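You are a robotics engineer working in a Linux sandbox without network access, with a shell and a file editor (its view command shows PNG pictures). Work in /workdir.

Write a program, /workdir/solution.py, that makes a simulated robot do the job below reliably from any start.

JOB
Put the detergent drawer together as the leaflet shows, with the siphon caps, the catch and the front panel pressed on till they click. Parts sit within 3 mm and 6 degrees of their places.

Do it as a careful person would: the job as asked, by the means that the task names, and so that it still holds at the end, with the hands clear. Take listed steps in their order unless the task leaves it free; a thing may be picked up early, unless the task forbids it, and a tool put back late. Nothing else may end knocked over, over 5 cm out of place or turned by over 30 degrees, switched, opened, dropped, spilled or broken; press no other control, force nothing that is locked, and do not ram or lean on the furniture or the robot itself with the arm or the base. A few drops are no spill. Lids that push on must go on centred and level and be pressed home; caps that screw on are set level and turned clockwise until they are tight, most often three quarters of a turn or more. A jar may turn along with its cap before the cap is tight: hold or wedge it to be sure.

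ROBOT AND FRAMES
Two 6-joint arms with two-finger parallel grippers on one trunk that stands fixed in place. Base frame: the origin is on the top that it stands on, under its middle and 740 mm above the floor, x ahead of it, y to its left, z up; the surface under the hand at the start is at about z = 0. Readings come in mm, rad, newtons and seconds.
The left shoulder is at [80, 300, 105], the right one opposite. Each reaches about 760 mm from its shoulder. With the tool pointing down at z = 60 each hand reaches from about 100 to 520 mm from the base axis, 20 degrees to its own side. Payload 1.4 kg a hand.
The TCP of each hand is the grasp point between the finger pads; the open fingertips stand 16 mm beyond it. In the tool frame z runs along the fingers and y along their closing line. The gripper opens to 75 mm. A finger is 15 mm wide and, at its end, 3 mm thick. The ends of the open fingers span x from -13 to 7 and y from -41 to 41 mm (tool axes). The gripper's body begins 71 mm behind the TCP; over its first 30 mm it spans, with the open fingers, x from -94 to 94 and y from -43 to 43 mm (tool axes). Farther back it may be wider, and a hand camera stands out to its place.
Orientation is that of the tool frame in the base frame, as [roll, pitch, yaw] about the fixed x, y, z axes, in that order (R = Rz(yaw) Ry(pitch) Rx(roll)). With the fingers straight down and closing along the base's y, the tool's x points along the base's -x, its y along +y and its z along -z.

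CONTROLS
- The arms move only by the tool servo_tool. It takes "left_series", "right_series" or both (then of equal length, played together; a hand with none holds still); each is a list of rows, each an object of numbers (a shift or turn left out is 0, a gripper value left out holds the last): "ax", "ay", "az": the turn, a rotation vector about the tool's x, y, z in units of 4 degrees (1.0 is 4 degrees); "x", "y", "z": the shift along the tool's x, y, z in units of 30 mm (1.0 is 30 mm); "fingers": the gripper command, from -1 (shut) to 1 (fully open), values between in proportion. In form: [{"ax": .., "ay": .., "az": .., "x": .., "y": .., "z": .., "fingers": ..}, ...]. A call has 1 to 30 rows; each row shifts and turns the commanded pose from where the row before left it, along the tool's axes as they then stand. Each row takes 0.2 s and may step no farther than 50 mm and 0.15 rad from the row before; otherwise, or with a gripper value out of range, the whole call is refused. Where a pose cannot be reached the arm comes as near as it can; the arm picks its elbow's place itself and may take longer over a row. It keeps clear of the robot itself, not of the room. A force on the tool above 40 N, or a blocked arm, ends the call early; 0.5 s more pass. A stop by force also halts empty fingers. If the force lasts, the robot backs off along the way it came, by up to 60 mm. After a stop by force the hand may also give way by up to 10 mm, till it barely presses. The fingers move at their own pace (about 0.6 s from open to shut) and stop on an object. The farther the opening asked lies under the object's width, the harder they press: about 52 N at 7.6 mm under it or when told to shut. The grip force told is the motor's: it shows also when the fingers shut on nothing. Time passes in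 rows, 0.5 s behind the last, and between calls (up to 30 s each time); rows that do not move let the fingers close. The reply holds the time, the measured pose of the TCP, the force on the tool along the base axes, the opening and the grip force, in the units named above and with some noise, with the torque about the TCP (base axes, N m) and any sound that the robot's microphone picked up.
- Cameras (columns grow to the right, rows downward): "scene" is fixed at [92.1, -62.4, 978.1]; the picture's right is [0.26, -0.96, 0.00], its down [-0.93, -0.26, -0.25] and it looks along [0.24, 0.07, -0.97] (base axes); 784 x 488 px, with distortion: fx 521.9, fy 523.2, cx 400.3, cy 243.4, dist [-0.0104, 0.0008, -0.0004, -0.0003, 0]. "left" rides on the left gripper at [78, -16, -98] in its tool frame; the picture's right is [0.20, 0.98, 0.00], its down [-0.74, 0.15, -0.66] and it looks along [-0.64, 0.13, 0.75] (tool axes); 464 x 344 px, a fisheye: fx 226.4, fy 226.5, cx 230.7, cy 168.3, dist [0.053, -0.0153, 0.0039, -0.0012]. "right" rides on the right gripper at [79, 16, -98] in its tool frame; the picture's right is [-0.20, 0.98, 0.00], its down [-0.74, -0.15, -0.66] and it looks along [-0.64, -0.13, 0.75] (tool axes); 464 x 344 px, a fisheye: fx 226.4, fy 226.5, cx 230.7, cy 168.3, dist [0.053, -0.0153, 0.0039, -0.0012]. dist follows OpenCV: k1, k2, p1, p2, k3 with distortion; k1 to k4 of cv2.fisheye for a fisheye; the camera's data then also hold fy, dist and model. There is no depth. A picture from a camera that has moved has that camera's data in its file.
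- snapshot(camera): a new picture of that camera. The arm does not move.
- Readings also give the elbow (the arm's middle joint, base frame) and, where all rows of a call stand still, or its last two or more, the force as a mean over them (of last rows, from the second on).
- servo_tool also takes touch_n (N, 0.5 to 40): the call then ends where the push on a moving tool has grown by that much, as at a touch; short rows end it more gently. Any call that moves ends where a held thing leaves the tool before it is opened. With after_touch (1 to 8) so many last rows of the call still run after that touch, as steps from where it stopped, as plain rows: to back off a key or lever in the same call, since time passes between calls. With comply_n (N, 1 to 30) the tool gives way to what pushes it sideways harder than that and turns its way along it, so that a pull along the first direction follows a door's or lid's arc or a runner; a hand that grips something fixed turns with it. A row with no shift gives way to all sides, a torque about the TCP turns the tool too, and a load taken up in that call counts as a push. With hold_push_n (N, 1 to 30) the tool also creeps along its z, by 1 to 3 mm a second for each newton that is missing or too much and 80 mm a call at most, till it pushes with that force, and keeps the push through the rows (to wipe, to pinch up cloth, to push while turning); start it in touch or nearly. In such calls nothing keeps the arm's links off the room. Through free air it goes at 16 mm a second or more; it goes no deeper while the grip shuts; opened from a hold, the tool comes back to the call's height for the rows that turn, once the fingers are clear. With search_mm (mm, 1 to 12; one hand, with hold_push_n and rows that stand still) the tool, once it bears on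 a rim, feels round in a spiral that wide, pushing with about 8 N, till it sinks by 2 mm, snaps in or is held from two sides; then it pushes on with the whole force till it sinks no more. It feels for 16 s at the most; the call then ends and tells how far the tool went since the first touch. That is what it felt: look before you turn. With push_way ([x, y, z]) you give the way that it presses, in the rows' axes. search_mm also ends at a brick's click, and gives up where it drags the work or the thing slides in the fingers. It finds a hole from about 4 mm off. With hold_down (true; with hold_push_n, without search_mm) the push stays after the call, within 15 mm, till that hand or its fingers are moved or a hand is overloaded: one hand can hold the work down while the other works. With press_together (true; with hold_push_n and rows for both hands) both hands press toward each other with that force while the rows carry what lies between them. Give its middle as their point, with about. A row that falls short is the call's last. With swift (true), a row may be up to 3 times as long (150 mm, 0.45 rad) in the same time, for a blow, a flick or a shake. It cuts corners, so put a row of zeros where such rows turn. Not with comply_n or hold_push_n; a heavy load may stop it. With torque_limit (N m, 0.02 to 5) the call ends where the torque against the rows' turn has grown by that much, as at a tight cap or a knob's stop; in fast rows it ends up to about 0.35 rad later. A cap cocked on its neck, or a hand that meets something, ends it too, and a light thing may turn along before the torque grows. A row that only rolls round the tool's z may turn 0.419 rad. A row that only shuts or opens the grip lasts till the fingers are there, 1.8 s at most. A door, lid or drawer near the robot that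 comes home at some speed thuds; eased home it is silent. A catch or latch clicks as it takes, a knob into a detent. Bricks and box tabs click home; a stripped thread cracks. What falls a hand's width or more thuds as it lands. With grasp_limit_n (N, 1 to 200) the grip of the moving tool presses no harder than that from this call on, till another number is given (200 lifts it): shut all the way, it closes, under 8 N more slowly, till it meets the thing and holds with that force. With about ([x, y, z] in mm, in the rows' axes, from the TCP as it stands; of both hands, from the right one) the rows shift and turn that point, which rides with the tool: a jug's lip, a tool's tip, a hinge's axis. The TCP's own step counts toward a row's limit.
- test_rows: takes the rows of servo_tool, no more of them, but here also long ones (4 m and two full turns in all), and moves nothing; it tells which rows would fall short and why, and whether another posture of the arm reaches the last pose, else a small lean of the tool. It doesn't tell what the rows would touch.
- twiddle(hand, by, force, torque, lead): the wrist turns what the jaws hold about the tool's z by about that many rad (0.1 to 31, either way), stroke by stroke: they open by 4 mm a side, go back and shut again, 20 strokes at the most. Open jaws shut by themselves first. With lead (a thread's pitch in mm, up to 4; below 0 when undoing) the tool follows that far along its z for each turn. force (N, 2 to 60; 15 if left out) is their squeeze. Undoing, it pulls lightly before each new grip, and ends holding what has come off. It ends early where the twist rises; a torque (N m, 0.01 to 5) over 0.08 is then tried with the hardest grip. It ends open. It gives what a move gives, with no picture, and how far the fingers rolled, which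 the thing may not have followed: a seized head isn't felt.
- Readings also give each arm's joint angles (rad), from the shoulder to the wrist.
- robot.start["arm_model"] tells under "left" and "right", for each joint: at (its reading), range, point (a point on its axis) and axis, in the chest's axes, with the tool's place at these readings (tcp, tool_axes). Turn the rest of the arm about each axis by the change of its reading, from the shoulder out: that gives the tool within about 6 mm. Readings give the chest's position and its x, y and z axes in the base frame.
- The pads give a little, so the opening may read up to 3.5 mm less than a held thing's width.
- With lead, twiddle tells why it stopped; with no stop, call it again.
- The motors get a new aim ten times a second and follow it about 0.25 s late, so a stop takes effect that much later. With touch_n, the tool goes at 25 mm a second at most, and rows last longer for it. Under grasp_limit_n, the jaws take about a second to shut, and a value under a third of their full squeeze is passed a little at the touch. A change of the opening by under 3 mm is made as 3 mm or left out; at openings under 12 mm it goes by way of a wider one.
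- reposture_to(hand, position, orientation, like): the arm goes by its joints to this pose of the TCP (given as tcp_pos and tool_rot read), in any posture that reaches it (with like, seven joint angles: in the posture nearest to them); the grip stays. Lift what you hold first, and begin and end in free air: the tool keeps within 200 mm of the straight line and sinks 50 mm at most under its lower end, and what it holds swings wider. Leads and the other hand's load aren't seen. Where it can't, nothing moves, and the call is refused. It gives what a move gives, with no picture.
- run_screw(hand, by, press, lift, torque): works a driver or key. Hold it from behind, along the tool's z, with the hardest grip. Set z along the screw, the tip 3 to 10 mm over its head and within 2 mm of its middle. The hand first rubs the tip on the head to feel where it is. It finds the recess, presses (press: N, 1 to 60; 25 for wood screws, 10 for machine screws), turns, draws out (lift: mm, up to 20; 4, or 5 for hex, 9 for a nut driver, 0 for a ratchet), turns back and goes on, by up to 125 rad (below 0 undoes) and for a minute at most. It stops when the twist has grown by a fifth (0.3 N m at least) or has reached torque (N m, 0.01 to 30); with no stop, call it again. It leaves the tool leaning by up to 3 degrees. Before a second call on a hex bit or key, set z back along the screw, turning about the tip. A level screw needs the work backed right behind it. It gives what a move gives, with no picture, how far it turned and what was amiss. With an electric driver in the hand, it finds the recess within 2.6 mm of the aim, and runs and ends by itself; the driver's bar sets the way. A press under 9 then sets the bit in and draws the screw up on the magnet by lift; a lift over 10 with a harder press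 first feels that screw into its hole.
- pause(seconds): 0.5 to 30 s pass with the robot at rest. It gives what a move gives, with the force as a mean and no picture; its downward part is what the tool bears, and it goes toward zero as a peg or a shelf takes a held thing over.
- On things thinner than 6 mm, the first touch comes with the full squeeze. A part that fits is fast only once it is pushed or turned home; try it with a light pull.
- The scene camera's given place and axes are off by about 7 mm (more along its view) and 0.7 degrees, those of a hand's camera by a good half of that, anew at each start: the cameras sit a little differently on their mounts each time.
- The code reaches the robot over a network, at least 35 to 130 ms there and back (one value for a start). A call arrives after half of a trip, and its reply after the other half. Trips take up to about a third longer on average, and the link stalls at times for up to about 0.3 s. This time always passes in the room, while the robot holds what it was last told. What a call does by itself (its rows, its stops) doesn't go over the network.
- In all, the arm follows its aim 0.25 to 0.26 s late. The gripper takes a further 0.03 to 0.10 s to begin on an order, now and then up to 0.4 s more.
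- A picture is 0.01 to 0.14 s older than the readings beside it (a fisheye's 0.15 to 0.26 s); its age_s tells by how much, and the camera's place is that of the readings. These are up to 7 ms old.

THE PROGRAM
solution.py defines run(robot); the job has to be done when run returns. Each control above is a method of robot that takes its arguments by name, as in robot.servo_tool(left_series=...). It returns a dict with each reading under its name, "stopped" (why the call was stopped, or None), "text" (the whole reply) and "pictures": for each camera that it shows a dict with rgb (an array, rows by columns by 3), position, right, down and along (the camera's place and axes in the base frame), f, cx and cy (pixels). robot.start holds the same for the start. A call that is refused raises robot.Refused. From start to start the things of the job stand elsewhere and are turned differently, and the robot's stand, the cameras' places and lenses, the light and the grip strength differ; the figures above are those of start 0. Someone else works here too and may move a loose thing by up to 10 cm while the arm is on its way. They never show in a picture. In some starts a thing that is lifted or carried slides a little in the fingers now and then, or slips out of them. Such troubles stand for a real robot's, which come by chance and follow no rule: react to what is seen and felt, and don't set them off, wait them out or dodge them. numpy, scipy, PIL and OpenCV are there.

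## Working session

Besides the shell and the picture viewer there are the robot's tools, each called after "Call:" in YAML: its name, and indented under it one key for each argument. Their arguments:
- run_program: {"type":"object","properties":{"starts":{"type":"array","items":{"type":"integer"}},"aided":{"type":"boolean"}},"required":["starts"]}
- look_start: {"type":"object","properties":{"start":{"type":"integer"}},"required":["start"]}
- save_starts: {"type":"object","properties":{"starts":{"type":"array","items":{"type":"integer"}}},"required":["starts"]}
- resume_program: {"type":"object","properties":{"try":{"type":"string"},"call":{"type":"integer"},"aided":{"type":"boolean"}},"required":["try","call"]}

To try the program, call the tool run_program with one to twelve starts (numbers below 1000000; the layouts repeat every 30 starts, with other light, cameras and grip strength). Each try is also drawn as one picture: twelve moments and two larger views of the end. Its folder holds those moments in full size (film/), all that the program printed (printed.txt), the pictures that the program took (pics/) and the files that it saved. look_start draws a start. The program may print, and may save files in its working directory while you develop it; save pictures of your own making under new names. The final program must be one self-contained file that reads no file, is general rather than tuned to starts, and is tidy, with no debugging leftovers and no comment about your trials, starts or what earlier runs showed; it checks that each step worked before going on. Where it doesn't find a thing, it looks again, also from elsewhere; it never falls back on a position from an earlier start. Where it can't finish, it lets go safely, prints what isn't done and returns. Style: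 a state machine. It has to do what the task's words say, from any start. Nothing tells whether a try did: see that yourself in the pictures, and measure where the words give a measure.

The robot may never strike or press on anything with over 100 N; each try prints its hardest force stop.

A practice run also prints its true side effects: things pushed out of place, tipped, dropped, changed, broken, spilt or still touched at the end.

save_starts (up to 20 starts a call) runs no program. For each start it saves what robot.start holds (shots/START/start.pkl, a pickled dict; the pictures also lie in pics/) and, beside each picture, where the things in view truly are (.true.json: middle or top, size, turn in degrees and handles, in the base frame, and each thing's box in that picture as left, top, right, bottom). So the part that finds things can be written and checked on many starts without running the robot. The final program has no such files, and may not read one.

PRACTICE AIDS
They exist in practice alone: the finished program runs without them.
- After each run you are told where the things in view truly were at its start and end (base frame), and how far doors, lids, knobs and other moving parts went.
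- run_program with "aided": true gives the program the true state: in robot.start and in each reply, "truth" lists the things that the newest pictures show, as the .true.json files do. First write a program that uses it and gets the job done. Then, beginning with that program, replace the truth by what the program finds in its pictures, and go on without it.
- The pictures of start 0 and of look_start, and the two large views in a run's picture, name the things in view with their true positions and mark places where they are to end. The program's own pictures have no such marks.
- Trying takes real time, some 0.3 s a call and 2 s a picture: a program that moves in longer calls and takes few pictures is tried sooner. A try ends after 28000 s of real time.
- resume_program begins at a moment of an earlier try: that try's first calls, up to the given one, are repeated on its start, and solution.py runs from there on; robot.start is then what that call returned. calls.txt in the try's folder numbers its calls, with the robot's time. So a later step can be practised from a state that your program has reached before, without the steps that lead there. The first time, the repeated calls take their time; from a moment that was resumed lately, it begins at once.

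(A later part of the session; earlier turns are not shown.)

```bash
cd /workdir; cat src/h_job.py
```

```text
# ---------------------------------------------------------------- the job

class Step:
    """A part, what it goes into, its place there, how high above that it first may bump, and over what way it may."""

    def __init__(self, part, host, home, entry, clicks=False, throat=0):
        self.part, self.host, self.home, self.clicks = part, host, pose(None, home), clicks
        self.entry, self.inside = entry, entry - throat


STEPS = [Step("panel", "drawer", (0, -120.8, 0), RIM, True),
         Step("catch", "drawer", (36.45, 92.2, 34), RIM - 34, True),
         Step("gate", "drawer", (-29.5, 65.3, FLOOR), RIM - FLOOR),
         Step("basket", "drawer", (-29.5, -76.5, FLOOR), RIM - FLOOR),
         Step("bleach cup", "drawer", (36.5, 26.7, FLOOR), RIM - FLOOR),
         Step("softener cup", "drawer", (36.5, -61.5, FLOOR), RIM - FLOOR),
         Step("first cap", "bleach cup", (0, 0, 4.5), 41.5, True, 13.5),
         Step("second cap", "softener cup", (0, 0, 4.5), 41.5, True, 13.5)]

OVER_OWN_SIDE = np.array([-0.70, -0.25, 1.95, 1.2, 0.7, 1.8])
OVER_MIDDLE = np.array([0.63, 0, 1.4, 1.3, 1.32, 1.45])
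ASIDE = PARKED - 0.6 * np.eye(6)[0]
HOVER = 4.0
PRESS_IN_GRIP, PRESS_WITH_TIPS, PRESS_LIGHTLY = 26, 35, 12  # N
MOST_PLANS, MOST_TAPS, MOST_PUSHES, MOST_HALTS = 14, 12, 2, 30

# The way of the panel's lower hook: outward, backward and upward from its place, the panel's tilt and its swing. It comes
# down beside the drawer's plate, nudges that from the front, slips in behind it, and takes the drawer along till both fit.
HOOKING = [(12, -4, RIM + HOVER, 8, 0), (12, -4, 33, 8, 0), (12, 2, 33, 8, 0), (1.5, 5, 33, 8, 0), (-7, 9, 33, 8, 2),
           (-9.5, 11, 35, 0, 2.8), (-9.5, 11, 22, 0, 2.8)]


class Job:
    """The state machine: each state is a method that returns the next one."""

    def __init__(self, robot):
        self.world, self.rng = World(robot), np.random.default_rng(0)
        self.steps, self.undone = list(STEPS), []
        self.step = self.part = self.host = self.arm = self.helper = self.halted = self.interrupted = None
        self.plans = self.taps = self.pushes = self.halts = 0

    def run(self):
        state = self.survey
        while state and self.halts < MOST_HALTS + 10:
            try:
                state = state()
            except Halted as halt:
                print("halted:", halt)
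                self.halted, self.interrupted, self.halts = halt.arm, state, self.halts + 1
                state = self.recover if self.halts < MOST_HALTS else self.abandon
        for name in self.undone + [step.part for step in self.steps]:
            print("not done:", name)

    # -- moves that the states share

    def travel(self, arm, goal, width=None):
        """Takes an arm to a posture, over all that is in the way; false if there is no way."""
        if not arm.aim_known:
            arm.reset_aim()
        path = route(Room(self.world), arm, goal, OPEN if self.world.load(arm) is None else round(arm.width), self.rng)
        if path is not None:
            arm.follow(path, width)
        return path is not None

    def park(self, arm):
        """Takes an arm out of the way; true if it has moved."""
        return np.abs(arm.q - ASIDE).max() > 0.1 and self.travel(arm, ASIDE, 0)

    def go_over(self, tool, width):
        """Takes the working hand high above a tool pose; false if there is no way."""
        arm, held = self.arm, self.part.held()
        self.park(arm.other)
        return self.travel(arm, ladder(Room(self.world), arm, tool, width)[-1], None if held else width)

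    def descend(self, tool, width):
        """Comes down briskly from high above a tool pose."""
        above = ladder(Room(self.world), self.arm, tool, width)
        self.arm.follow(above[::-2] + above[:1], None if self.part.held() else width, 1)

    def rise(self, arm):
        arm.follow(ladder(Room(self.world), arm, arm.tool.world(), round(arm.width))[1:])

    def shun(self, tool, weight=3):
        """Makes later plans keep away from the posture for a tool pose."""
        self.arm.shunned.append((self.arm.joints_for(tool), weight))

    def view(self, arms, points, distances=(200, 300), judge=lambda rays: rays[:, 2]):
        """Brings the camera of one of these arms to see the points; returns that arm, or None."""
        room = Room(self.world)
        views = [(cost, q, arm) for arm in arms for cost, q in viewpoints(room, arm, points, distances, self.rng, judge)]
        viewer = next((arm for _, q, arm in sorted(views, key=lambda view: view[0]) if self.travel(arm, q, 0)), None)
        if viewer is None and len(arms) > 1 and any([self.park(arm) for arm in arms]):
            return self.view(arms, points, distances, judge)
        return viewer

    def around(self, point):
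        return [t for t in self.world.things.values() if t is self.part or np.linalg.norm((t.middle() - point)[:2]) < 150 + t.kind.shape.radius]

    def come_down(self, goal, height, watched, tolerance, helper=None):
        """Brings the tool to this height over its goal, looking and correcting; false if the goal moves or is missed."""
        arm, first = self.arm, goal()
        run_up = arm.run_up(shifted(first, height * EZ))
        for extra in (2.5 * (arm.gain > 0.7), 0, 0, 0):
            arm.approach(arm.joints_for(shifted(goal(), (height + extra) * EZ)), run_up)
            for camera in (arm, helper) if helper else (arm,):
                self.world.look(camera, watched)
            if not self.part.known or np.linalg.norm(goal()[:3, 3] - first[:3, 3]) > 12 or self.part.held() and not self.holds():
                return False
            if self.beside(goal()) < tolerance:
                return True
        return self.beside(goal()) < 3

    def beside(self, goal):
        """How far the fingertips, or the foot of what they hold, are from being straight over their goal."""
        corners = self.part.kind.shape.hull.corners
        points = apply(self.part.pose, corners[corners[:, 2] < 1]) if self.part.held() else tip_points(20)[::8]
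        return np.linalg.norm((apply(self.arm.tool.world(), points) - apply(goal, points))[:, :2], axis=1).max()

    def glide(self, start, end, pace):
        """Moves the tool along the line between two poses, by so many mm a row."""
        move = offset(inv(start) @ end)
        shares = np.linspace(0, 1, int(np.linalg.norm(move * [1, 1, 1, 120, 120, 120]) / pace) + 2)[1:]
        self.arm.glide(self.arm.joints_for(np.array([start @ nudge(move * share) for share in shares])))

    def sink(self, goal, height, pace):
        """Lowers the tool to this height over its goal; returns the height that it gets to."""
        self.glide(shifted(goal, self.height_over(goal) * EZ), shifted(goal, height * EZ), pace)
        return self.height_over(goal)

    def height_over(self, goal):
        return apply(self.arm.tool.world(), PAD)[2] - apply(goal, PAD)[2]

    def bear_down(self, point, most):
        """Pushes straight down with this point of the tool, harder and harder up to so many newtons, until it clicks."""
        arm = self.arm
        rest, tool = arm.aim, arm.tool.world()
        per_newton = arm.bending(point, -tool[2, :3]) + 0.1 * (arm.joints_for(shifted(tool, -EZ)) - arm.q)
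        force = 0
        while force < most and not arm.clicked:
            force, before = min(max(force + 4.5, 8), most), force
            arm.play([rest + f * per_newton for f in ((before + force) / 2, force)])
        arm.play([rest + f * per_newton for f in np.linspace(force, 0, 4)[1:]])

    def opening(self, tool):
        """The widest useful opening that fits at a tool pose, or None."""
        room, q, place = Room(self.world, self.part), self.arm.joints_for(tool), self.part.world()
        gaps = {width: room.near_gap(self.arm, q, width) for width in np.minimum(self.width + np.array([20, 14, 10, 7]), OPEN)
                if width < self.width + 8 or not catches(self.part.kind, inv(place) @ tool, width, place[2, :3], 1.5)}
        return next((width for width, gap in gaps.items() if gap > min(max(gaps.values()) - 0.1, 0) and gap > -2), None)

    def holds(self):
        return self.arm.width > max(self.width - 5.5, 0.8)

    def place(self):
        """Where the part is to be left."""
        return self.host.world() @ self.seat if self.final else self.leave.place

    def tool_at_part(self):
        return self.part.world() @ self.grasp

    def tool_at_place(self):
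        return self.place() @ inv(self.part.pose)

    def tool_hooking(self, outward, backward, upward, tilt, swing):
        """The tool's pose for a point on the way of the panel's lower hook."""
        hook = pose(None, (72 * self.side, 0, 0))
        moved = pose(about(EZ, -swing * self.side) @ about(EY, tilt * self.side), (outward * self.side, backward, upward))
        return self.place() @ hook @ moved @ inv(hook) @ inv(self.part.pose)

    def room_at(self, tool):
        """Above zero if the arm can have this tool pose with what it holds."""
        arm, q = self.arm, self.arm.joints_for(tool)
        return min(100 * leeway(q), Room(self.world).near_gap(arm, q, round(arm.width)) + 3, own_gap(arm.hand, q) + 3)

    def can_leave(self):
        """Whether the arm can leave the part at its place. On the table, the planned tool pose serves if need be."""
        if not self.final and self.room_at(self.tool_at_place()) <= 0:
            place = self.leave.place @ self.leave.grasp @ self.part.pose
            self.leave.place = shifted(place, max(-apply(place, self.part.kind.surface)[:, 2].min(), 0) * EZ)
            self.leave.grasp = inv(self.part.pose)
        return self.room_at(self.tool_at_place()) > 0

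    def misfit(self):
        """How far the part is beside and above its seat, and by how many degrees it is turned."""
        error = offset(inv(self.host.world() @ self.seat) @ self.part.world())
        return np.linalg.norm(error[:2]), error[2], np.linalg.norm(error[3:5] if self.part.kind is CAP else error[3:]) / DEG

    def drop_into_seat(self):
        """Takes the part to be in its seat, anywhere between its last height and the bottom."""
        half = max(self.misfit()[1], 0) / 2 * (not self.arm.clicked)
        self.part.put(self.host, shifted(self.seat, half * EZ), spread([1.5, 1.5, 1.5 + half], 2))
        self.part.look = 0

    # -- the states

    def survey(self):
        """Looks over the table from both hands and from above."""
        world = self.world
        for arm in world.arms:
            arm.follow([raised(arm.q, arm.q[1] + 0.25), OVER_OWN_SIDE], 0)
        for camera in (None, *world.arms):
            world.look(camera)
        for arm in world.arms:
            arm.follow([OVER_MIDDLE])
            world.look(arm)
            arm.follow([ASIDE])
        world.look()
        return self.search

    def search(self):
        """Looks from elsewhere for what is missing."""
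        world = self.world
        wanted = [self.part] if self.part else list(world.things.values())
        spots = np.array(grid((420, 160), (-150, 150, -450, 450), [20])) + self.rng.normal(size=(8, 3)) * [30, 30, 0]
        if self.part:
            spots = np.vstack([self.part.middle() * [1, 1, 0] + 20 * EZ] * 2 + [spots])
            spots = spots[np.argsort(np.linalg.norm(spots - spots[0], axis=1))][:6]
            for arm in world.arms:
                self.park(arm)
            world.look()
        for spot in spots:
            if all(thing.known for thing in wanted):
                break
            world.look(self.view(world.arms, spot[None], (280, 380)))
        return self.plan if self.part else self.next_step

    def next_step(self):
        if not self.steps:
            return self.finish
        self.step, self.plans = self.steps[0], 0
        self.part, self.host = self.world.things[self.step.part], self.world.things[self.step.host]
        for arm in self.world.arms:
            arm.shunned = []
        return self.plan if self.host.known and (self.host.fitted or self.host is self.world.drawer) else self.give_up

    def give_up(self):
        self.undone.append(self.steps.pop(0).part)
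        return self.next_step

    def plan(self):
        """Chooses the arm and the grip, and whether the part has to be set down for a new grip."""
        part, home = self.part, self.step.home
        if part.known and not part.oriented:
            return self.find_ribs
        self.plans += 1 if part.known else 3
        if self.plans > MOST_PLANS:
            return self.give_up
        if not part.known:
            return self.search
        plan = plan_move(self.world, part, self.host.world() @ home, self.host.kind.shape.high[2] - home[2, 3] + 12, self.rng)
        if plan is None:
            return self.inspect
        self.take, self.leave, self.final = plan
        self.arm, self.grasp, self.width = self.take.arm, self.take.grasp, self.take.width
        self.seat, self.helper = inv(self.host.world()) @ self.leave.place, None
        self.taps = self.pushes = 0
        part.turn_over(inv(part.world()) @ self.take.place)
        return self.reach

    def inspect(self):
        """Has a closer look at the part and at what stands round it."""
        self.world.look(self.view(self.world.arms, apply(self.part.world(), self.part.kind.surface)))
        return self.plan

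    def find_ribs(self):
        """Finds out which end of the catch has the ribs."""
        world, part = self.world, self.part
        middle = pose(None, part.kind.shape.middle)
        ways = [middle @ pose(about(EX, angle)) @ inv(middle) for angle in (0, 90, 180, 270)]
        scores, rays_used = np.zeros(4), np.zeros((1, 3))
        for _ in range(4):
            T = part.world()
            lying, along = abs(T[2, 0]) > 0.9, T[:3, 1] if abs(T[2, 1]) < 0.7 else T[:3, 2]
            arm = self.view(world.arms, apply(T, part.kind.surface), (150, 240), lambda rays: (rays @ rays_used.T > 0.985).sum(1)
                            + (5 * rays[:, 2] if lying else 4 * np.abs(rays[:, 2] + 0.65) - 2 * np.abs(rays @ along)))
            world.look(arm, [part])
            if not part.known:
                return self.plan
            if apart(part.kind, T, part.world()) > 12:
                scores[:] = 0
            if arm and world.seen(part):
                rays_used = np.vstack([rays_used, unit(part.middle() - arm.camera.world()[:3, 3])])
                scores = np.maximum(scores, [ribbing(world.view, part.within(arm.camera)[0] @ way) for way in ways])
            if scores.max() > max(0.8, 2 * np.sort(scores)[-2]):
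                break
        else:
            scores += [0.8 * ((part.world() @ way)[2, 2] < -0.9) for way in ways]
        T = part.world() @ ways[scores.argmax()]
        if scores.argmax():
            part.lay(levelled(part.kind, T, nearest_rest(part.kind, T, part.kind.rests)), 1.5, 2)
        part.oriented = True
        return self.plan

    def reach(self):
        """Goes over the part and makes sure that it is still there."""
        world, part = self.world, self.part
        before = part.world()
        if not self.go_over(before @ self.grasp, OPEN):
            self.shun(before @ self.grasp)
            return self.plan
        world.look(self.arm, self.around(part.middle()))
        if not world.seen(part):
            self.shun(before @ self.grasp, 0.7)
            return self.inspect
        return self.straddle if part.oriented and apart(part.kind, before, part.world()) < 12 else self.plan

    def straddle(self):
        """Comes down with a finger on either side of the part."""
        world, arm, part, goal = self.world, self.arm, self.part, self.tool_at_part
        width = self.opening(goal())
        if width is None:
            self.shun(goal())
            return self.plan
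        self.descend(shifted(goal(), (self.take.stroke + 6) * EZ), width)
        for tolerance in (2.5, 2.5, 4):
            if not (self.come_down(goal, self.take.stroke - 2, [part], 1.6) and part.oriented):
                return self.back_off
            self.sink(goal(), 0.3, 5)
            world.look(arm, [part])
            if 1.2 < self.height_over(goal()) < 6:
                arm.creep(arm.joints_for(shifted(arm.tool.world(), -self.height_over(goal()) * EZ)))
            if abs(self.height_over(goal())) < tolerance and self.beside(goal()) < tolerance:
                return self.grip
            part.unsettle(1, 2)
            self.sink(goal(), self.take.stroke, 8)
        self.shun(goal())
        return self.back_off

    def grip(self):
        """Shuts the fingers on the part and lifts it."""
        arm, width = self.arm, self.arm.width
        arm.fingers(max(self.width - 8, 0))
        if self.holds() and arm.width < self.width + 3:
            self.world.pinch(self.part, arm, self.grasp)
            self.rise(arm)
            return self.carry
        arm.fingers(width)
        self.shun(self.tool_at_part())
        self.part.unsettle(3, 5)
        return self.back_off

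    def back_off(self):
        """Draws the empty hand up and looks at the part anew."""
        self.rise(self.arm)
        self.world.look(self.arm, [self.part])
        return self.plan

    def carry(self):
        """Takes the part over its place, and sees whether it can still be left there."""
        world, arm, part = self.world, self.arm, self.part
        world.look(arm, [part])
        if self.holds() and self.can_leave() and self.go_over(self.tool_at_place(), round(arm.width)):
            before = self.tool_at_place()
            part.unsettle(0.5, 1)
            world.look(arm, self.around(self.place()[:3, 3]))
            if self.final and not world.seen(world.drawer) and not world.seen(self.host):
                world.look(None, [])
            free = self.final or Room(world).gap(apply(self.place(), part.kind.surface), 7) > -1
            if self.holds() and free and self.can_leave():
                if np.linalg.norm(self.tool_at_place()[:3, 3] - before[:3, 3]) > 15:
                    return self.carry
                return self.watch if self.final else self.set_down
        return self.put_away if self.holds() else self.lose

    def put_away(self):
        """Gives up the place that was planned for the part in the hand, and finds it one on the table."""
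        self.shun(self.tool_at_place())
        self.plans, self.final = self.plans + 1, False
        stations = (plan_set_down(self.world, self.arm, self.part, grasp, self.width, self.rng) for grasp in (inv(self.part.pose), self.grasp))
        station = next(filter(None, stations), None)
        if station is None or self.plans > 2 * MOST_PLANS:
            return self.lower_here
        self.leave = station
        return self.carry

    def lower_here(self):
        """Lowers the part onto whatever is below it."""
        arm = self.arm
        gap = Room(self.world).gap(apply(arm.tool.world(), np.vstack([self.world.load(arm), tip_points(OPEN)])), 2)
        self.sink(shifted(arm.tool.world(), -gap * EZ), 0, 5)
        return self.release

    def set_down(self):
        """Stands or lays the part on the table."""
        self.descend(shifted(self.tool_at_place(), 20 * EZ), round(self.arm.width))
        self.come_down(self.tool_at_place, 9, [self.part], 3)
        if not self.holds():
            return self.lose
        self.sink(self.tool_at_place(), -2, 2.5)
        return self.release

    def watch(self):
        """Comes down near the seat, and has the other hand's camera watch from the side."""
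        world, arm, part = self.world, self.arm, self.part
        self.descend(shifted(self.tool_at_place(), (self.step.entry + 16) * EZ), round(arm.width))
        own = unit((part.middle() - arm.camera.world()[:3, 3]) * [1, 1, 0])
        points = apply(shifted(part.world(), -12 * EZ), part.kind.surface)
        self.helper = self.view([arm.other], points, (200, 330), lambda rays: 2 * (rays @ own) ** 2 + 2 * (rays[:, 2] + 0.6) ** 2)
        if self.helper:
            world.look(self.helper, [part, self.host])
        return self.hook if part.kind is PANEL else self.enter

    def enter(self):
        """Lines the part up and tries its seat lightly; each time a little farther off the aim."""
        aside = about(EZ, 137.5 * self.taps)[:, 0] * 0.55 * np.sqrt(max(self.taps - 1, 0))

        def goal():
            return shifted(self.tool_at_place(), aside)

        if not self.come_down(goal, self.step.entry + HOVER, [self.part, self.host], 0.9, self.helper):
            return self.start_over
        if self.sink(goal(), self.step.inside - 8, 2.5) < self.step.inside - 2.2:
            return self.lower
        self.taps += 1
        self.world.drawer.unsettle(0.5, 0.3)
        self.part.unsettle(0.3, 0.7)
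        return self.enter if self.taps < MOST_TAPS else self.start_over

    def hook(self):
        """Hooks the panel over one end of the drawer's plate, levels it over the other end, and draws the drawer back."""
        world, arm, drawer, rooms = self.world, self.arm, self.world.drawer, {}
        for self.side in (1, -1):
            low = self.tool_hooking(*HOOKING[1])
            corner = apply(low @ self.part.pose, grid([85 * self.side], (-20, 10), [0]))
            rooms[self.side] = min(self.room_at(low), Room(world, drawer).gap(corner, 7), 10) + self.rng.random()
        self.side = max(rooms, key=rooms.get)
        self.glide(arm.tool.world(), shifted(self.tool_hooking(*HOOKING[0]), 10 * EZ), 8)
        if not self.come_down(lambda: self.tool_hooking(*HOOKING[0]), 0, [self.part], 1.5, self.helper):
            return self.start_over
        way = [self.tool_hooking(*point) for point in HOOKING]
        for start, end in zip(way, way[1:]):
            self.glide(start, end, 2.5)
            if self.height_over(way[1]) > 9:
                return self.start_over
        self.taps += 1
        hooked = self.height_over(way[-1]) < 6
        if hooked:
            self.glide(way[-1], self.tool_hooking(0, 0, 18, 0, 0), 3)
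        else:
            drawer.pose = drawer.pose @ nudge([-7 * self.side, 9, 0, 0, 0, 0])
        drawer.unsettle(4, 2)
        world.look(arm, [self.part])
        return self.lower if hooked else self.start_over

    def start_over(self):
        """Lifts the part clear of its seat for another try."""
        if not self.holds():
            return self.lose
        self.taps += 1
        self.world.drawer.unsettle(2, 1)
        self.part.unsettle(1, 2)
        self.rise(self.arm)
        return self.carry if self.taps < MOST_TAPS else self.put_away

    def lower(self):
        """Slides the part down its seat."""
        tool = self.arm.tool.world()
        height = self.sink(shifted(tool, -self.height_over(self.tool_at_place()) * EZ), -3, 3)
        if not self.holds() or height > min(12, self.step.entry - 6):
            self.taps += 2
            return self.start_over
        return self.press if self.step.clicks else self.release

    def press(self):
        """Presses the part home, no harder than the grip holds."""
        self.bear_down(PAD, PRESS_IN_GRIP)
        return self.release

    def release(self):
        """Lets go and draws the hand up."""
        world, arm, part = self.world, self.arm, self.part
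        arm.relax()
        if self.final:
            world.drawer.unsettle(1.5, 0.7)
            world.look(arm, [part])
            self.drop_into_seat()
        else:
            part.lay(levelled(part.kind, part.world(), nearest_rest(part.kind, part.world(), part.kind.rests)), 3, 4)
        tool, place = arm.tool.world(), part.world()
        arm.fingers(self.opening(tool) or self.width + 8)
        if not self.final and catches(part.kind, inv(place) @ tool, arm.width, place[2, :3], 2):
            self.glide(tool, tool @ pose(None, -12 * EZ), 4)
        self.rise(arm)
        world.drawer.unsettle(0.5, 0.3)
        world.look(arm, [part])
        return self.check if self.final else self.plan

    def check(self):
        """Sees whether the part sits where it belongs; what has clicked does."""
        world, part, camera = self.world, self.part, self.helper
        if self.arm.clicked and self.step.clicks:
            return self.accept
        rays_used = np.zeros((1, 3))
        for _ in range(3):
            camera = camera or self.view(world.arms, apply(part.world(), part.kind.surface), (170, 280),
                                         lambda rays: (rays @ rays_used.T > 0.85).sum(1) + 3 * np.abs(rays[:, 2] + 0.6))
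            world.look(camera, [part])
            rays_used, camera = np.vstack([rays_used, unit(part.middle() - world.camera.world()[:3, 3])]), None
            beside, above, turned = self.misfit()
            lined_up = part.look > 0 and beside < 3.5 and turned < 5.5
            if lined_up and abs(above) < 2.5 and world.belief.cov[part.rows, part.rows][2, 2] < 1.2:
                break
        if not part.look:
            return self.lose
        if lined_up and (2.5 < above < 14 or self.step.clicks and above < 14) and self.pushes < MOST_PUSHES:
            return self.push
        if not lined_up or above > 2.5:
            return self.plan
        if self.step.clicks:
            print("no click was heard from the", part.name)
        return self.accept

    def push(self):
        """Pushes on the part's top with shut fingers."""
        world, part = self.world, self.part
        self.pushes += 1
        plan = plan_push(world, part)
        if plan is None:
            return self.check
        self.arm, self.grasp, tip = plan
        self.arm.clicked, self.helper, goal = False, None, self.tool_at_part
        if self.go_over(goal(), 0):
            self.descend(shifted(goal(), 16 * EZ), 0)
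            if self.come_down(goal, 7, [part], 1.5):
                self.sink(goal(), -2, 2.5)
                self.bear_down(tip, PRESS_WITH_TIPS if self.step.clicks else PRESS_LIGHTLY)
                self.arm.relax()
                self.drop_into_seat()
            self.rise(self.arm)
            world.drawer.unsettle(0.5, 0.3)
        return self.check

    def accept(self):
        """The step is done."""
        self.part.put(self.host, self.seat, spread([0.7, 0.7, 0.3], [0.4, 0.4, 1]))
        self.part.fitted = True
        self.steps.pop(0)
        return self.next_step

    def lose(self):
        """The part has left the fingers, or isn't where it was left."""
        part = self.part
        over_seat = part.held() and self.final and self.misfit()[0] < 5 and self.misfit()[1] < self.step.entry
        if over_seat:
            self.drop_into_seat()
        else:
            part.move_to(None)
            part.known = False
        self.rise(self.arm)
        return self.check if over_seat else self.search

    def recover(self):
        """After a halt: gets clear, with the part unless it is in place, and avoids that posture from now on."""
        arm, part = self.halted, self.part
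        arm.shunned.append((arm.q, 3))
        if part and part.parent is arm.tool:
            placing = self.interrupted in (self.lower, self.press, self.release, self.set_down, self.lower_here)
            if self.holds() and placing and (arm.clicked or self.height_over(self.tool_at_place()) < 6):
                return self.release
            self.taps += 2
            return self.start_over
        if arm.squeeze > 10 and arm.width > 1.5:
            arm.fingers(arm.width + 8)
        self.rise(arm)
        if not part or not self.steps:
            return self.search if self.steps else self.finish
        if part.held():
            return self.start_over
        return self.check if part.parent is self.host and self.interrupted not in (self.reach, self.straddle, self.grip) else self.inspect

    def abandon(self):
        """After too many halts: leaves the remaining steps, and has the part in the hand put away."""
        self.undone += [step.part for step in self.steps[1:]]
        del self.steps[1:]
        self.plans, self.taps, self.pushes = max(self.plans, MOST_PLANS), MOST_TAPS, MOST_PUSHES
        return self.recover

    def finish(self):
        for arm in self.world.arms:
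            self.park(arm)


def run(robot):
    Job(robot).run()
```

```bash
cd /workdir; cat src/f_belief.py
```

```text
# ---------------------------------------------------------------- what is where

STATES = 132
DRIFT = 0.005  # rad by which a joint's reading is off, beyond its steady error
LINKS = [Shape([drum(0, 36, length, 36)], 50) for length in (UPPER_ARM, 252, WRIST)]


class Belief:
    """One Kalman filter over the arms' reading errors and the poses of the cameras and the things."""

    def __init__(self):
        self.cov = np.zeros((STATES, STATES))
        self.members, self.used = [], 0

    def join(self, member, count):
        self.members.append(member)
        self.used += count
        return slice(self.used - count, self.used)

    def transform(self, rows, slopes):
        """Replaces some states by sums of all."""
        self.cov[rows] = slopes @ self.cov
        self.cov[:, rows] = self.cov @ slopes.T

    def update(self, slopes, information, pull):
        """Takes in a measurement of slopes @ state, given as its information and information times residual."""
        gain = self.cov @ slopes.T @ np.linalg.inv(np.eye(len(slopes)) + information @ slopes @ self.cov @ slopes.T)
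        step = gain @ pull
        self.cov -= gain @ information @ slopes @ self.cov
        self.cov = (self.cov + self.cov.T) / 2
        for member in self.members:
            member.correct(step[member.rows])


class Frame:
    """An uncertain pose within another frame."""

    def __init__(self, belief, parent, place, cov):
        self.belief, self.rows = belief, belief.join(self, 6)
        self.put(parent, place, cov)

    def put(self, parent, place, cov):
        self.parent, self.pose = parent, place
        self.belief.cov[self.rows] = self.belief.cov[:, self.rows] = 0
        self.loosen(cov)

    def move_to(self, parent):
        """Hands the frame over to another parent, where it is."""
        self.pose, slopes = self.within(parent) if parent else (self.world(), self.motion())
        self.parent = parent
        self.belief.transform(self.rows, slopes)

    def loosen(self, cov):
        self.belief.cov[self.rows, self.rows] += cov

    def correct(self, step):
        self.pose = self.pose @ nudge(step)

    def world(self):
        return self.parent.world() @ self.pose if self.parent else self.pose

    def motion(self):
        """How the frame moves, in its own axes, with the filter's states."""
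        slopes = adjoint(inv(self.pose)) @ self.parent.motion() if self.parent else np.zeros((6, STATES))
        slopes[:, self.rows] += np.eye(6)
        return slopes

    def within(self, other):
        """The pose in another frame, and how that moves with the states."""
        T = inv(other.world()) @ self.world()
        return T, self.motion() - adjoint(inv(T)) @ other.motion()


class Arm(Drive):
    """An arm whose true joint angles are its readings plus a steady and a drifting error."""

    def __init__(self, robot, hand, belief):
        self.belief, self.rows = belief, belief.join(self, 12)
        self.errors, self.shunned = np.zeros(12), []
        belief.cov[self.rows, self.rows] = np.diag(np.r_[[0.03] * 6, [DRIFT] * 6] ** 2)
        self.tool = Frame(belief, self, np.eye(4), spread(1.5, 0.4))
        self.camera = Frame(belief, self.tool, drawn_mount(hand), spread(4, 0.4))
        super().__init__(robot, hand)

    def take(self, reply):
        before = self.q
        super().take(reply)
        kept = np.exp(-np.linalg.norm(self.q - before) / 1.5 - 0.03)
        rows = slice(self.rows.start + 6, self.rows.stop)
        self.errors[6:] *= kept
        self.belief.cov[rows] *= kept
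        self.belief.cov[:, rows] *= kept
        self.belief.cov[rows, rows] += np.eye(6) * DRIFT ** 2 * (1 - kept ** 2)

    def correct(self, step):
        self.errors += step

    def error(self):
        return self.errors[:6] + self.errors[6:]

    def world(self):
        return forward(self.hand, self.q + self.error())

    def motion(self):
        slopes = np.zeros((6, STATES))
        slopes[:, self.rows] = np.tile(jacobian(self.hand, self.q + self.error()), 2)
        return slopes

    def joints_for(self, T):
        """The readings at which the tool truly has these poses."""
        return inverse(self.hand, T @ inv(self.tool.pose)) - self.error()

    def tool_at(self, q):
        return forward(self.hand, q + self.error()) @ self.tool.pose

    def run_up(self, T):
        """Joint steps over which the tool comes down to this pose, each long enough to take up the gears' slack."""
        q = self.joints_for(T)
        for height in (8, 12, 16, 20):
            down = (self.joints_for(shifted(T, -4 * EZ)) - q) * height / 4
            steps = np.where(down < 0, -1, 1) * np.maximum(np.abs(down), RUN_UP)
            if self.tool_at(q - steps)[2, 3] > T[2, 3] + 6:
                break
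        return steps

    def screens(self, margin):
        """The arm's shapes, with their poses and margins, as they hide things from a camera."""
        places = chain(self.hand, self.q + self.error())[1]
        links = [pose(Rotation.align_vectors([unit(b - a)], [EZ])[0].as_matrix(), a) for a, b in zip(places, places[1:])]
        return [(gripper(round(self.width)), self.tool.world(), margin)] + [(s, T, 4) for s, T in zip(LINKS, links)]


class Thing(Frame):
    """A part, or something else on the table. Its parent is what it stands in or is held by."""

    def __init__(self, belief, name, kind):
        super().__init__(belief, None, np.eye(4), 0)
        self.name, self.kind = name, kind
        self.known = self.fitted = self.handled = self.oriented = False
        self.score = self.look = 0

    def middle(self):
        return apply(self.world(), self.kind.shape.middle)

    def lay(self, place, mm, degrees, uneven=1):
        """Takes it to rest at this pose."""
        self.put(None, place, on_table(place, self.kind, mm, degrees, uneven))
        self.known, self.oriented = True, self.kind is not CATCH

    def turn_over(self, S):
        """Describes it anew after a turn that leaves it the same."""
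        slopes = np.zeros((6, STATES))
        slopes[:, self.rows] = adjoint(inv(S))
        self.pose = self.pose @ S
        self.belief.transform(self.rows, slopes)

    def rides_on(self, other):
        return self.parent is other or isinstance(self.parent, Thing) and self.parent.rides_on(other)

    def held(self):
        return self.parent is not None and not isinstance(self.parent, Thing)

    def unsettle(self, mm, degrees):
        """Allows that it has slid: in the fingers, in its seat or on the table."""
        if self.held():
            A = adjoint(inv(self.pose) @ pose(None, PAD))
            self.loosen(A @ spread(mm * np.array([1, 0.1, 1]), degrees * np.array([0.3, 1, 0.3])) @ A.T)
        else:
            self.loosen(spread(mm, degrees) if self.parent else on_table(self.world(), self.kind, mm, degrees, 0))

    def pinch(self, arm, grasp):
        """Takes it into the fingers, which centre it and turn it to their faces."""
        self.move_to(arm.tool)
        point, normal = apply(grasp, PAD), self.pose[:3, :3] @ grasp[:3, 1]
        squared = pose(Rotation.align_vectors([EY], [normal])[0].as_matrix() @ self.pose[:3, :3])
        self.pose = shifted(squared, apply(self.pose, point) * [1, 0, 1] - apply(squared, point))
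        A = adjoint(inv(self.pose) @ pose(None, PAD))
        slopes = np.zeros((6, STATES))
        slopes[:, self.rows] = A @ np.diag([1, 0, 1, 0, 1, 0]) @ np.linalg.inv(A)
        self.belief.transform(self.rows, slopes)
        self.loosen(A @ spread([0.7, 0.4, 0.7], [1, 1.5, 1]) @ A.T)
        self.handled, self.fitted, arm.clicked = True, False, False


def on_table(T, kind, mm, degrees, uneven=1):
    """Covariance of a pose that may slide and turn on the table."""
    A = adjoint(inv(T) @ pose(None, apply(T, kind.shape.middle)))
    return A @ spread([mm, mm, 0.2 * uneven], [0.1 * uneven, 0.1 * uneven, degrees]) @ A.T


def apart(kind, a, b):
    """How far the corners of a thing lie apart at two poses, at its best turn."""
    return min(np.linalg.norm(apply(a @ S, kind.surface) - apply(b, kind.surface), axis=1).max() for S in kind.turns)


def nearest_rest(kind, T, rests):
    """Of some ways to rest on the table, the one nearest to a pose."""
    return max(rests, key=lambda rest: max(rest[2, :3] @ (T @ S)[2, :3] for S in kind.turns))


def nearest_turn(kind, T, wanted):
    """The turn that leaves a thing the same and brings its pose nearest to the wanted one."""
    return max(kind.turns, key=lambda S: np.trace((T @ S)[:3, :3].T @ wanted[:3, :3]))


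def levelled(kind, T, rest):
    """The pose on the table nearest to this one in which a thing rests like that."""
    rest = max((rest @ S for S in kind.turns), key=lambda turned: turned[2, :3] @ T[2, :3])
    M = T[:3, :3] @ rest[:3, :3].T
    flat = pose(turn(np.arctan2(M[1, 0] - M[0, 1], M[0, 0] + M[1, 1]) * EZ)) @ rest
    return shifted(flat, (apply(T, kind.shape.middle) - apply(flat, kind.shape.middle)) * [1, 1, 0])


def misjudgement(shape, T):
    """Covariance of the errors that all edges share when a camera has a shape at this pose."""
    ray = shape.middle - inv(T)[:3, 3]
    mm = 0.001 * np.linalg.norm(ray) * (1 + shape.rounding.max() / 2)
    depth = np.r_[0.001 * ray * np.linalg.norm(ray) / shape.radius, 0, 0, 0]
    A = adjoint(pose(None, shape.middle))
    return A @ (spread(mm, mm / shape.levers / DEG) + np.outer(depth, depth)) @ A.T


def passing(kind):
    """The share of its edges that a thing has to match."""
    return 0.45 if kind in (DRAWER, STAND) else 0.5


class World:
    """The things on the table, found and followed in the cameras' pictures."""

    def __init__(self, robot):
        self.robot, self.belief = robot, Belief()
        self.arms = [Arm(robot, hand, self.belief) for hand in HANDS]
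        self.arms[0].other, self.arms[1].other = self.arms[::-1]
        self.guise = Frame(self.belief, None, np.eye(4), 0)
        self.overhead = Frame(self.belief, None, View(robot.start["pictures"]["scene"]).told, spread(8, 0.7))
        kinds = {"drawer": DRAWER, "leaflet": LEAFLET, "panel": PANEL, "softener cup": SOFTENER, "bleach cup": BLEACH,
                 "basket": BASKET, "catch": CATCH, "stand": STAND, "gate": GATE, "first cap": CAP, "second cap": CAP}
        self.things = {name: Thing(self.belief, name, kind) for name, kind in kinds.items()}
        self.drawer, self.stand, self.gate = (self.things[name] for name in ("drawer", "stand", "gate"))
        self.gate.put(self.stand, SLOT, spread([3, 1, 0.3], [3, 0.3, 1]))
        self.gate.oriented = True
        self.looks = 0
        for arm in self.arms:
            self.view = View(robot.start["pictures"][arm.hand])
            self.see_fingers(arm)

    def known(self, but=None):
        return [t for t in self.things.values() if t.known and t is not but]

    def pinch(self, thing, arm, grasp):
        """Gives a thing to an arm. Its camera will always misjudge it in the same way: that is the thing's guise."""
        thing.pinch(arm, grasp)
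        self.guise.put(thing, np.eye(4), misjudgement(thing.kind.shape, thing.within(arm.camera)[0]))

    def load(self, arm):
        """Points on what an arm holds, in the tool's frame."""
        return next((apply(t.pose, t.kind.surface) for t in self.things.values() if t.parent is arm.tool), None)

    def look(self, arm=None, only=None):
        """Takes a picture and brings the belief up to date, on all things or only on the drawer and these."""
        name = arm.hand if arm else "scene"
        self.view = View(self.robot.snapshot(camera=name)["pictures"][name])
        self.camera = arm.camera if arm else self.overhead
        self.looks += 1
        things = [t for t in self.things.values() if t is not self.drawer and (only is None or t in only)]
        eye = self.camera.world()[:3, 3]
        order = sorted(things, key=lambda t: np.linalg.norm(t.middle() - eye) / t.kind.shape.radius * (1 + 9 * (t.kind is LEAFLET)))
        if not self.drawer.known:
            self.seek(self.drawer)
        elif not self.follow(self.drawer):
            self.trail(self.drawer)
        missed = [t for t in order if t.known and not self.follow(t)]
        for thing in things:
            lost = not thing.known or thing in missed and not self.follow(thing)
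            if lost and thing.parent in (None, self.stand) and self.steady():
                self.seek(thing)

    def seen(self, thing):
        return thing.known and thing.look == self.looks

    def steady(self):
        """Whether the camera's pose beside the drawer is known well."""
        slopes = self.camera.within(self.drawer)[1][3:]
        return self.drawer.known and np.trace(slopes @ self.belief.cov @ slopes.T) < (2.5 * DEG) ** 2

    def screens(self, thing, place):
        """All that may hide a thing at this pose: shapes, their poses and margins."""
        shapes = [s for arm in self.arms for s in arm.screens(0.3 if thing.parent is arm.tool else 1.5)]
        for other in self.things.values():
            if other.rides_on(thing):
                shapes.append((other.kind.shape, place @ inv(thing.world()) @ other.world(), 0.3))
            elif other.known and other is not thing:
                shapes.append((other.kind.shape, other.world(), 0.3 if thing.rides_on(other) else 0.8))
        return shapes

    def sight(self, thing, T, cov):
        camera = self.camera.world()
        up = (camera @ T)[2, :3] if thing.kind is not LEAFLET else unit([0, -0.88, 0.47])
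        screens = [(shape, inv(camera) @ place, margin) for shape, place, margin in self.screens(thing, camera @ T)]
        return Sighting(self.view, thing.kind.shape, thing.kind.colour, T, cov, up, screens)

    def fuse(self, sighting, frame, camera, shape, suspect):
        """Takes a sighting into the filter. If it is far off, the suspect has slid; without one it is left out."""
        T, slopes = frame.within(camera)
        damping = np.linalg.inv(np.eye(6) + sighting.information @ misjudgement(shape, T) * (0.2 if frame is self.guise else 1))
        information = damping @ sighting.information
        pull = damping @ (sighting.pull + sighting.information @ offset(inv(T) @ sighting.pose))
        if shape is CAP.shape:
            information[5] = information[:, 5] = pull[5] = 0
        expected = information + information @ slopes @ self.belief.cov @ slopes.T @ information
        self.surprise = pull @ np.linalg.solve(expected + 1e-6 * np.diag(np.diag(expected)) + 1e-9 * np.eye(6), pull)
        if self.surprise > 30 and suspect:
            mm = max(3, np.linalg.norm(sighting.pose[:3, 3] - T[:3, 3]))
            suspect.unsettle(mm, 100 / suspect.kind.shape.radius)
        elif self.surprise > 60:
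            return False
        self.belief.update(slopes, information, pull)
        return True

    def see_fingers(self, arm):
        T, slopes = arm.tool.within(arm.camera)
        shape = finger_ends(OPEN + 1.3)
        sighting = Sighting(self.view, shape, DARK, T, slopes @ self.belief.cov @ slopes.T + spread(0.3, 0.01), -EZ)
        if sighting.score > 0.4:
            self.fuse(sighting, arm.tool, arm.camera, shape, None)

    def follow(self, thing):
        """Fits a thing near where it is thought to be; false if the picture should show it there but doesn't."""
        own = thing.held() and thing.parent is self.camera.parent
        frame, shape = self.guise if own else thing, thing.kind.shape
        T, slopes = frame.within(self.camera)
        distance = np.linalg.norm(apply(T, shape.middle))
        if self.seen(thing) or shape.radius / distance * self.view.focal[0] < 7:
            return True
        cov = slopes @ self.belief.cov @ slopes.T
        if thing is not self.drawer and not thing.held() and not self.steady():
            return True
        sighting = self.sight(thing, T, cov * 1.5 + spread(0.2, 0.2))
        if sighting.length < 40 or sighting.seen < 0.2:
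            return True
        loose = own or not thing.held() and not thing.fitted
        if sighting.score < 0.6 and loose and (thing.parent or thing.handled):
            sighting = max(sighting, self.sight(thing, T, cov + spread(3, 5)), key=lambda s: s.score)
        elif sighting.score < 0.8 and thing is self.drawer:
            wider = self.sight(thing, T, cov + on_table(thing.world(), DRAWER, 10, 3))
            sighting = wider if wider.score > sighting.score + 0.08 else sighting
        thing.score = sighting.score
        suspect = thing if loose else self.drawer if thing.fitted and sighting.score > 0.7 else None
        if sighting.score > passing(thing.kind) and self.fuse(sighting, frame, self.camera, shape, suspect):
            thing.look = self.looks
        return self.seen(thing) or sighting.seen < (0.3 if thing is self.drawer else 0.4)

    def trail(self, thing):
        """Looks for a thing by its edges alone, farther and farther round the place where it was."""
        T, slopes = thing.within(self.camera)
        cov = slopes @ self.belief.cov @ slopes.T + on_table(thing.world(), thing.kind, 10, 3)
        best = None
        for shift in sorted(grid(range(-100, 101, 25), range(-100, 101, 25), [0]), key=np.linalg.norm)[1:61]:
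            sighting = self.sight(thing, T @ pose(None, shift), cov)
            if sighting.seen > 0.25 and sighting.score > (best.score if best else max(0.55, thing.score + 0.2)):
                best = sighting
                if best.score > 0.7:
                    break
        if best:
            thing.lay(levelled(thing.kind, self.camera.world() @ best.pose, thing.kind.rests[0]), 60, 20)
            self.fuse(best, thing, self.camera, thing.kind.shape, thing)
            thing.score, thing.look = best.score, self.looks

    def uncovered(self, thing):
        """The pixels in which a thing may be sought: not the robot's, the leaflet's, or those of its like."""
        view, camera = self.view, self.camera.world()
        uv = np.stack(np.meshgrid(*[np.arange(1.5, n, 4) for n in view.light.shape[::-1]]), -1)
        rays = view.rays(uv).reshape(-1, 3) @ camera[:3, :3].T
        ends = camera[:3, 3] + rays * (camera[2, 3] / np.maximum(-rays[:, 2], 0.05))[:, None]
        free = np.ones(len(ends), bool)
        covers = [s for arm in self.arms for s in arm.screens(3)]
        covers += [(t.kind.shape.hull, t.world(), 8 if t.kind is LEAFLET else 3) for t in self.known(thing)
                   if (t.kind.colour == thing.kind.colour or t.kind is LEAFLET) and not t.rides_on(thing)]
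        for shape, T, margin in covers:
            free &= ~shape.hides(apply(inv(T), camera[:3, 3]), apply(inv(T), ends), margin)
        free = cv2.resize(free.reshape(uv.shape[:2]).astype(np.float32), view.light.shape[::-1]) > 0.5
        if thing.kind.colour in (BROWN, None):
            free &= cv2.dilate(view.share(BLUE), np.ones((3, 3), np.uint8)) < 0.5
        return (free * view.usable).astype(np.float32)

    def ground(self, uv, height):
        """Where the rays through pixels meet a level."""
        camera = self.camera.world()
        rays = self.view.rays(uv) @ camera[:3, :3].T
        return camera[:3, 3] + rays * ((camera[2, 3] - height) / np.maximum(-rays[..., 2], 0.05))[..., None]

    def seeds(self, kind, share):
        """Places on the table where the picture has much of a colour."""
        if kind is LEAFLET:
            return grid(range(430, 680, 60), range(-420, 321, 60), [0])
        rows, columns = np.nonzero(cv2.erode((share > 0.5).astype(np.uint8), np.ones((3, 3), np.uint8)))
        places = self.ground(np.c_[columns, rows], kind.shape.middle[2]) * [1, 1, 0]
        front, side = (560, 560) if kind is DRAWER else (680, 760)
        places = places[(places[:, 0] > -20) & (places[:, 0] < front) & (np.abs(places[:, 1]) < side)]
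        seeds = []
        while len(places) > 8 and len(seeds) < 12:
            near = np.linalg.norm(places[::len(places) // 100 + 1, None, :2] - places[:, :2], axis=2) < kind.shape.radius * 0.8
            seeds.append(places[near[near.sum(1).argmax()]].mean(0))
            places = places[np.linalg.norm(places - seeds[-1], axis=1) > kind.shape.radius * 0.8]
        return seeds

    def perches(self, kind, seeds):
        """Places in and on the drawer that the camera could take for these on the table."""
        eye = self.camera.world()[:3, 3] - kind.shape.middle[2] * EZ
        places = [seed + (eye - seed) * level / eye[2] for seed in seeds for level in (FLOOR, RIM / 2, RIM)]
        return [p for p in places if DRAWER.shape.hull.distance(apply(inv(self.drawer.world()), p)) < 5]

    def guesses(self, thing, share, free):
        """Poses at which a thing's silhouette suits the picture, the best first, each with the number of its rest."""
        kind, view, back = thing.kind, self.view, inv(self.camera.world())
        found, seeds, rests = [], self.seeds(kind, share * free), kind.rests[:kind.usual]
        if thing.handled and kind is not PANEL:
            seeds, rests = seeds + self.perches(kind, seeds), kind.rests
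        for seed, (number, rest) in itertools.product(seeds, enumerate(rests)):
            upright = abs(rest[2, 2]) > 0.9
            period = 15 if kind is CAP and upright else 180 if upright and len(kind.turns) > 1 else 360
            for yaw in (-97, -90, -83) if kind is LEAFLET else range(0, period, 15):
                T = pose(about(EZ, yaw), seed) @ rest
                middle = apply(T, kind.shape.middle)
                local = apply(back, middle)
                size = kind.shape.radius / np.linalg.norm(local) * view.focal[0]
                if 7 < size < 260 and local[2] > 0.3 * np.linalg.norm(local):
                    score, shift = contrast(view, kind, back @ T, share, free, int(min(size * 0.6, 14 if kind is LEAFLET else 40)))
                    if score > 0.3:
                        found.append((score, shifted(T, self.ground(view.project(local) + shift, middle[2]) - middle), number))
        best = []
        for score, T, number in sorted(found, key=lambda f: -f[0])[:60 + 100 * thing.handled]:
            same = (n == number and apart(kind, T, other) < min(0.6 * kind.shape.radius, 18 + 100 * (kind.colour is None))
                    for _, other, n in best)
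            if len(best) < 8 + 8 * thing.handled and (not best or score > 0.7 * best[0][0]) and not any(same):
                best.append((score, T, number))
        return best

    def seek(self, thing):
        """Looks for a thing anywhere in the picture."""
        kind, camera = thing.kind, self.camera
        if thing.parent is self.stand and not thing.handled:
            thing.known = self.stand.known
            return thing.known and self.follow(thing)
        if kind is CAP and not (self.gate.known or self.gate.handled):
            return
        share, free = self.view.share(kind.colour), self.uncovered(thing)
        results = []
        for score, T, number in self.guesses(thing, share, free):
            guess, perched = inv(camera.world()) @ T, T[2, 3] > kind.rests[number][2, 3] + 1
            slopes = adjoint(inv(guess)) @ camera.motion()
            loose = on_table(T, kind, 20, 4) if kind is LEAFLET else on_table(T, kind, 2 + 0.05 * kind.shape.radius, 6, 1 + 30 * perched)
            sighting = self.sight(thing, guess, loose + slopes @ self.belief.cov @ slopes.T * (0.05 if self.steady() else 0.5))
            score = contrast(self.view, kind, sighting.pose, share, free, 0)[0]
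            if sighting.score > passing(kind) and sighting.seen > 0.5 and score > (0.3 if kind in (DRAWER, LEAFLET) else 0.55):
                results.append((sighting.score + score - 0.12 * (number >= kind.usual) - 0.06 * perched, number, perched, sighting))
                if kind is DRAWER and sighting.score > 0.7:
                    break
        if results:
            _, number, perched, sighting = max(results, key=lambda r: r[0])
            before, T = thing.world(), camera.world() @ sighting.pose
            thing.lay(T if perched else levelled(kind, T, kind.rests[number]), 60, 20, 1 + 50 * perched)
            self.fuse(sighting, thing, camera, kind.shape, thing)
            thing.turn_over(nearest_turn(kind, thing.world(), before))
            thing.score, thing.look = sighting.score, self.looks
        elif thing.known and kind is not LEAFLET:
            thing.known = contrast(self.view, kind, thing.within(camera)[0], share, free, 3)[0] > 0.25
```

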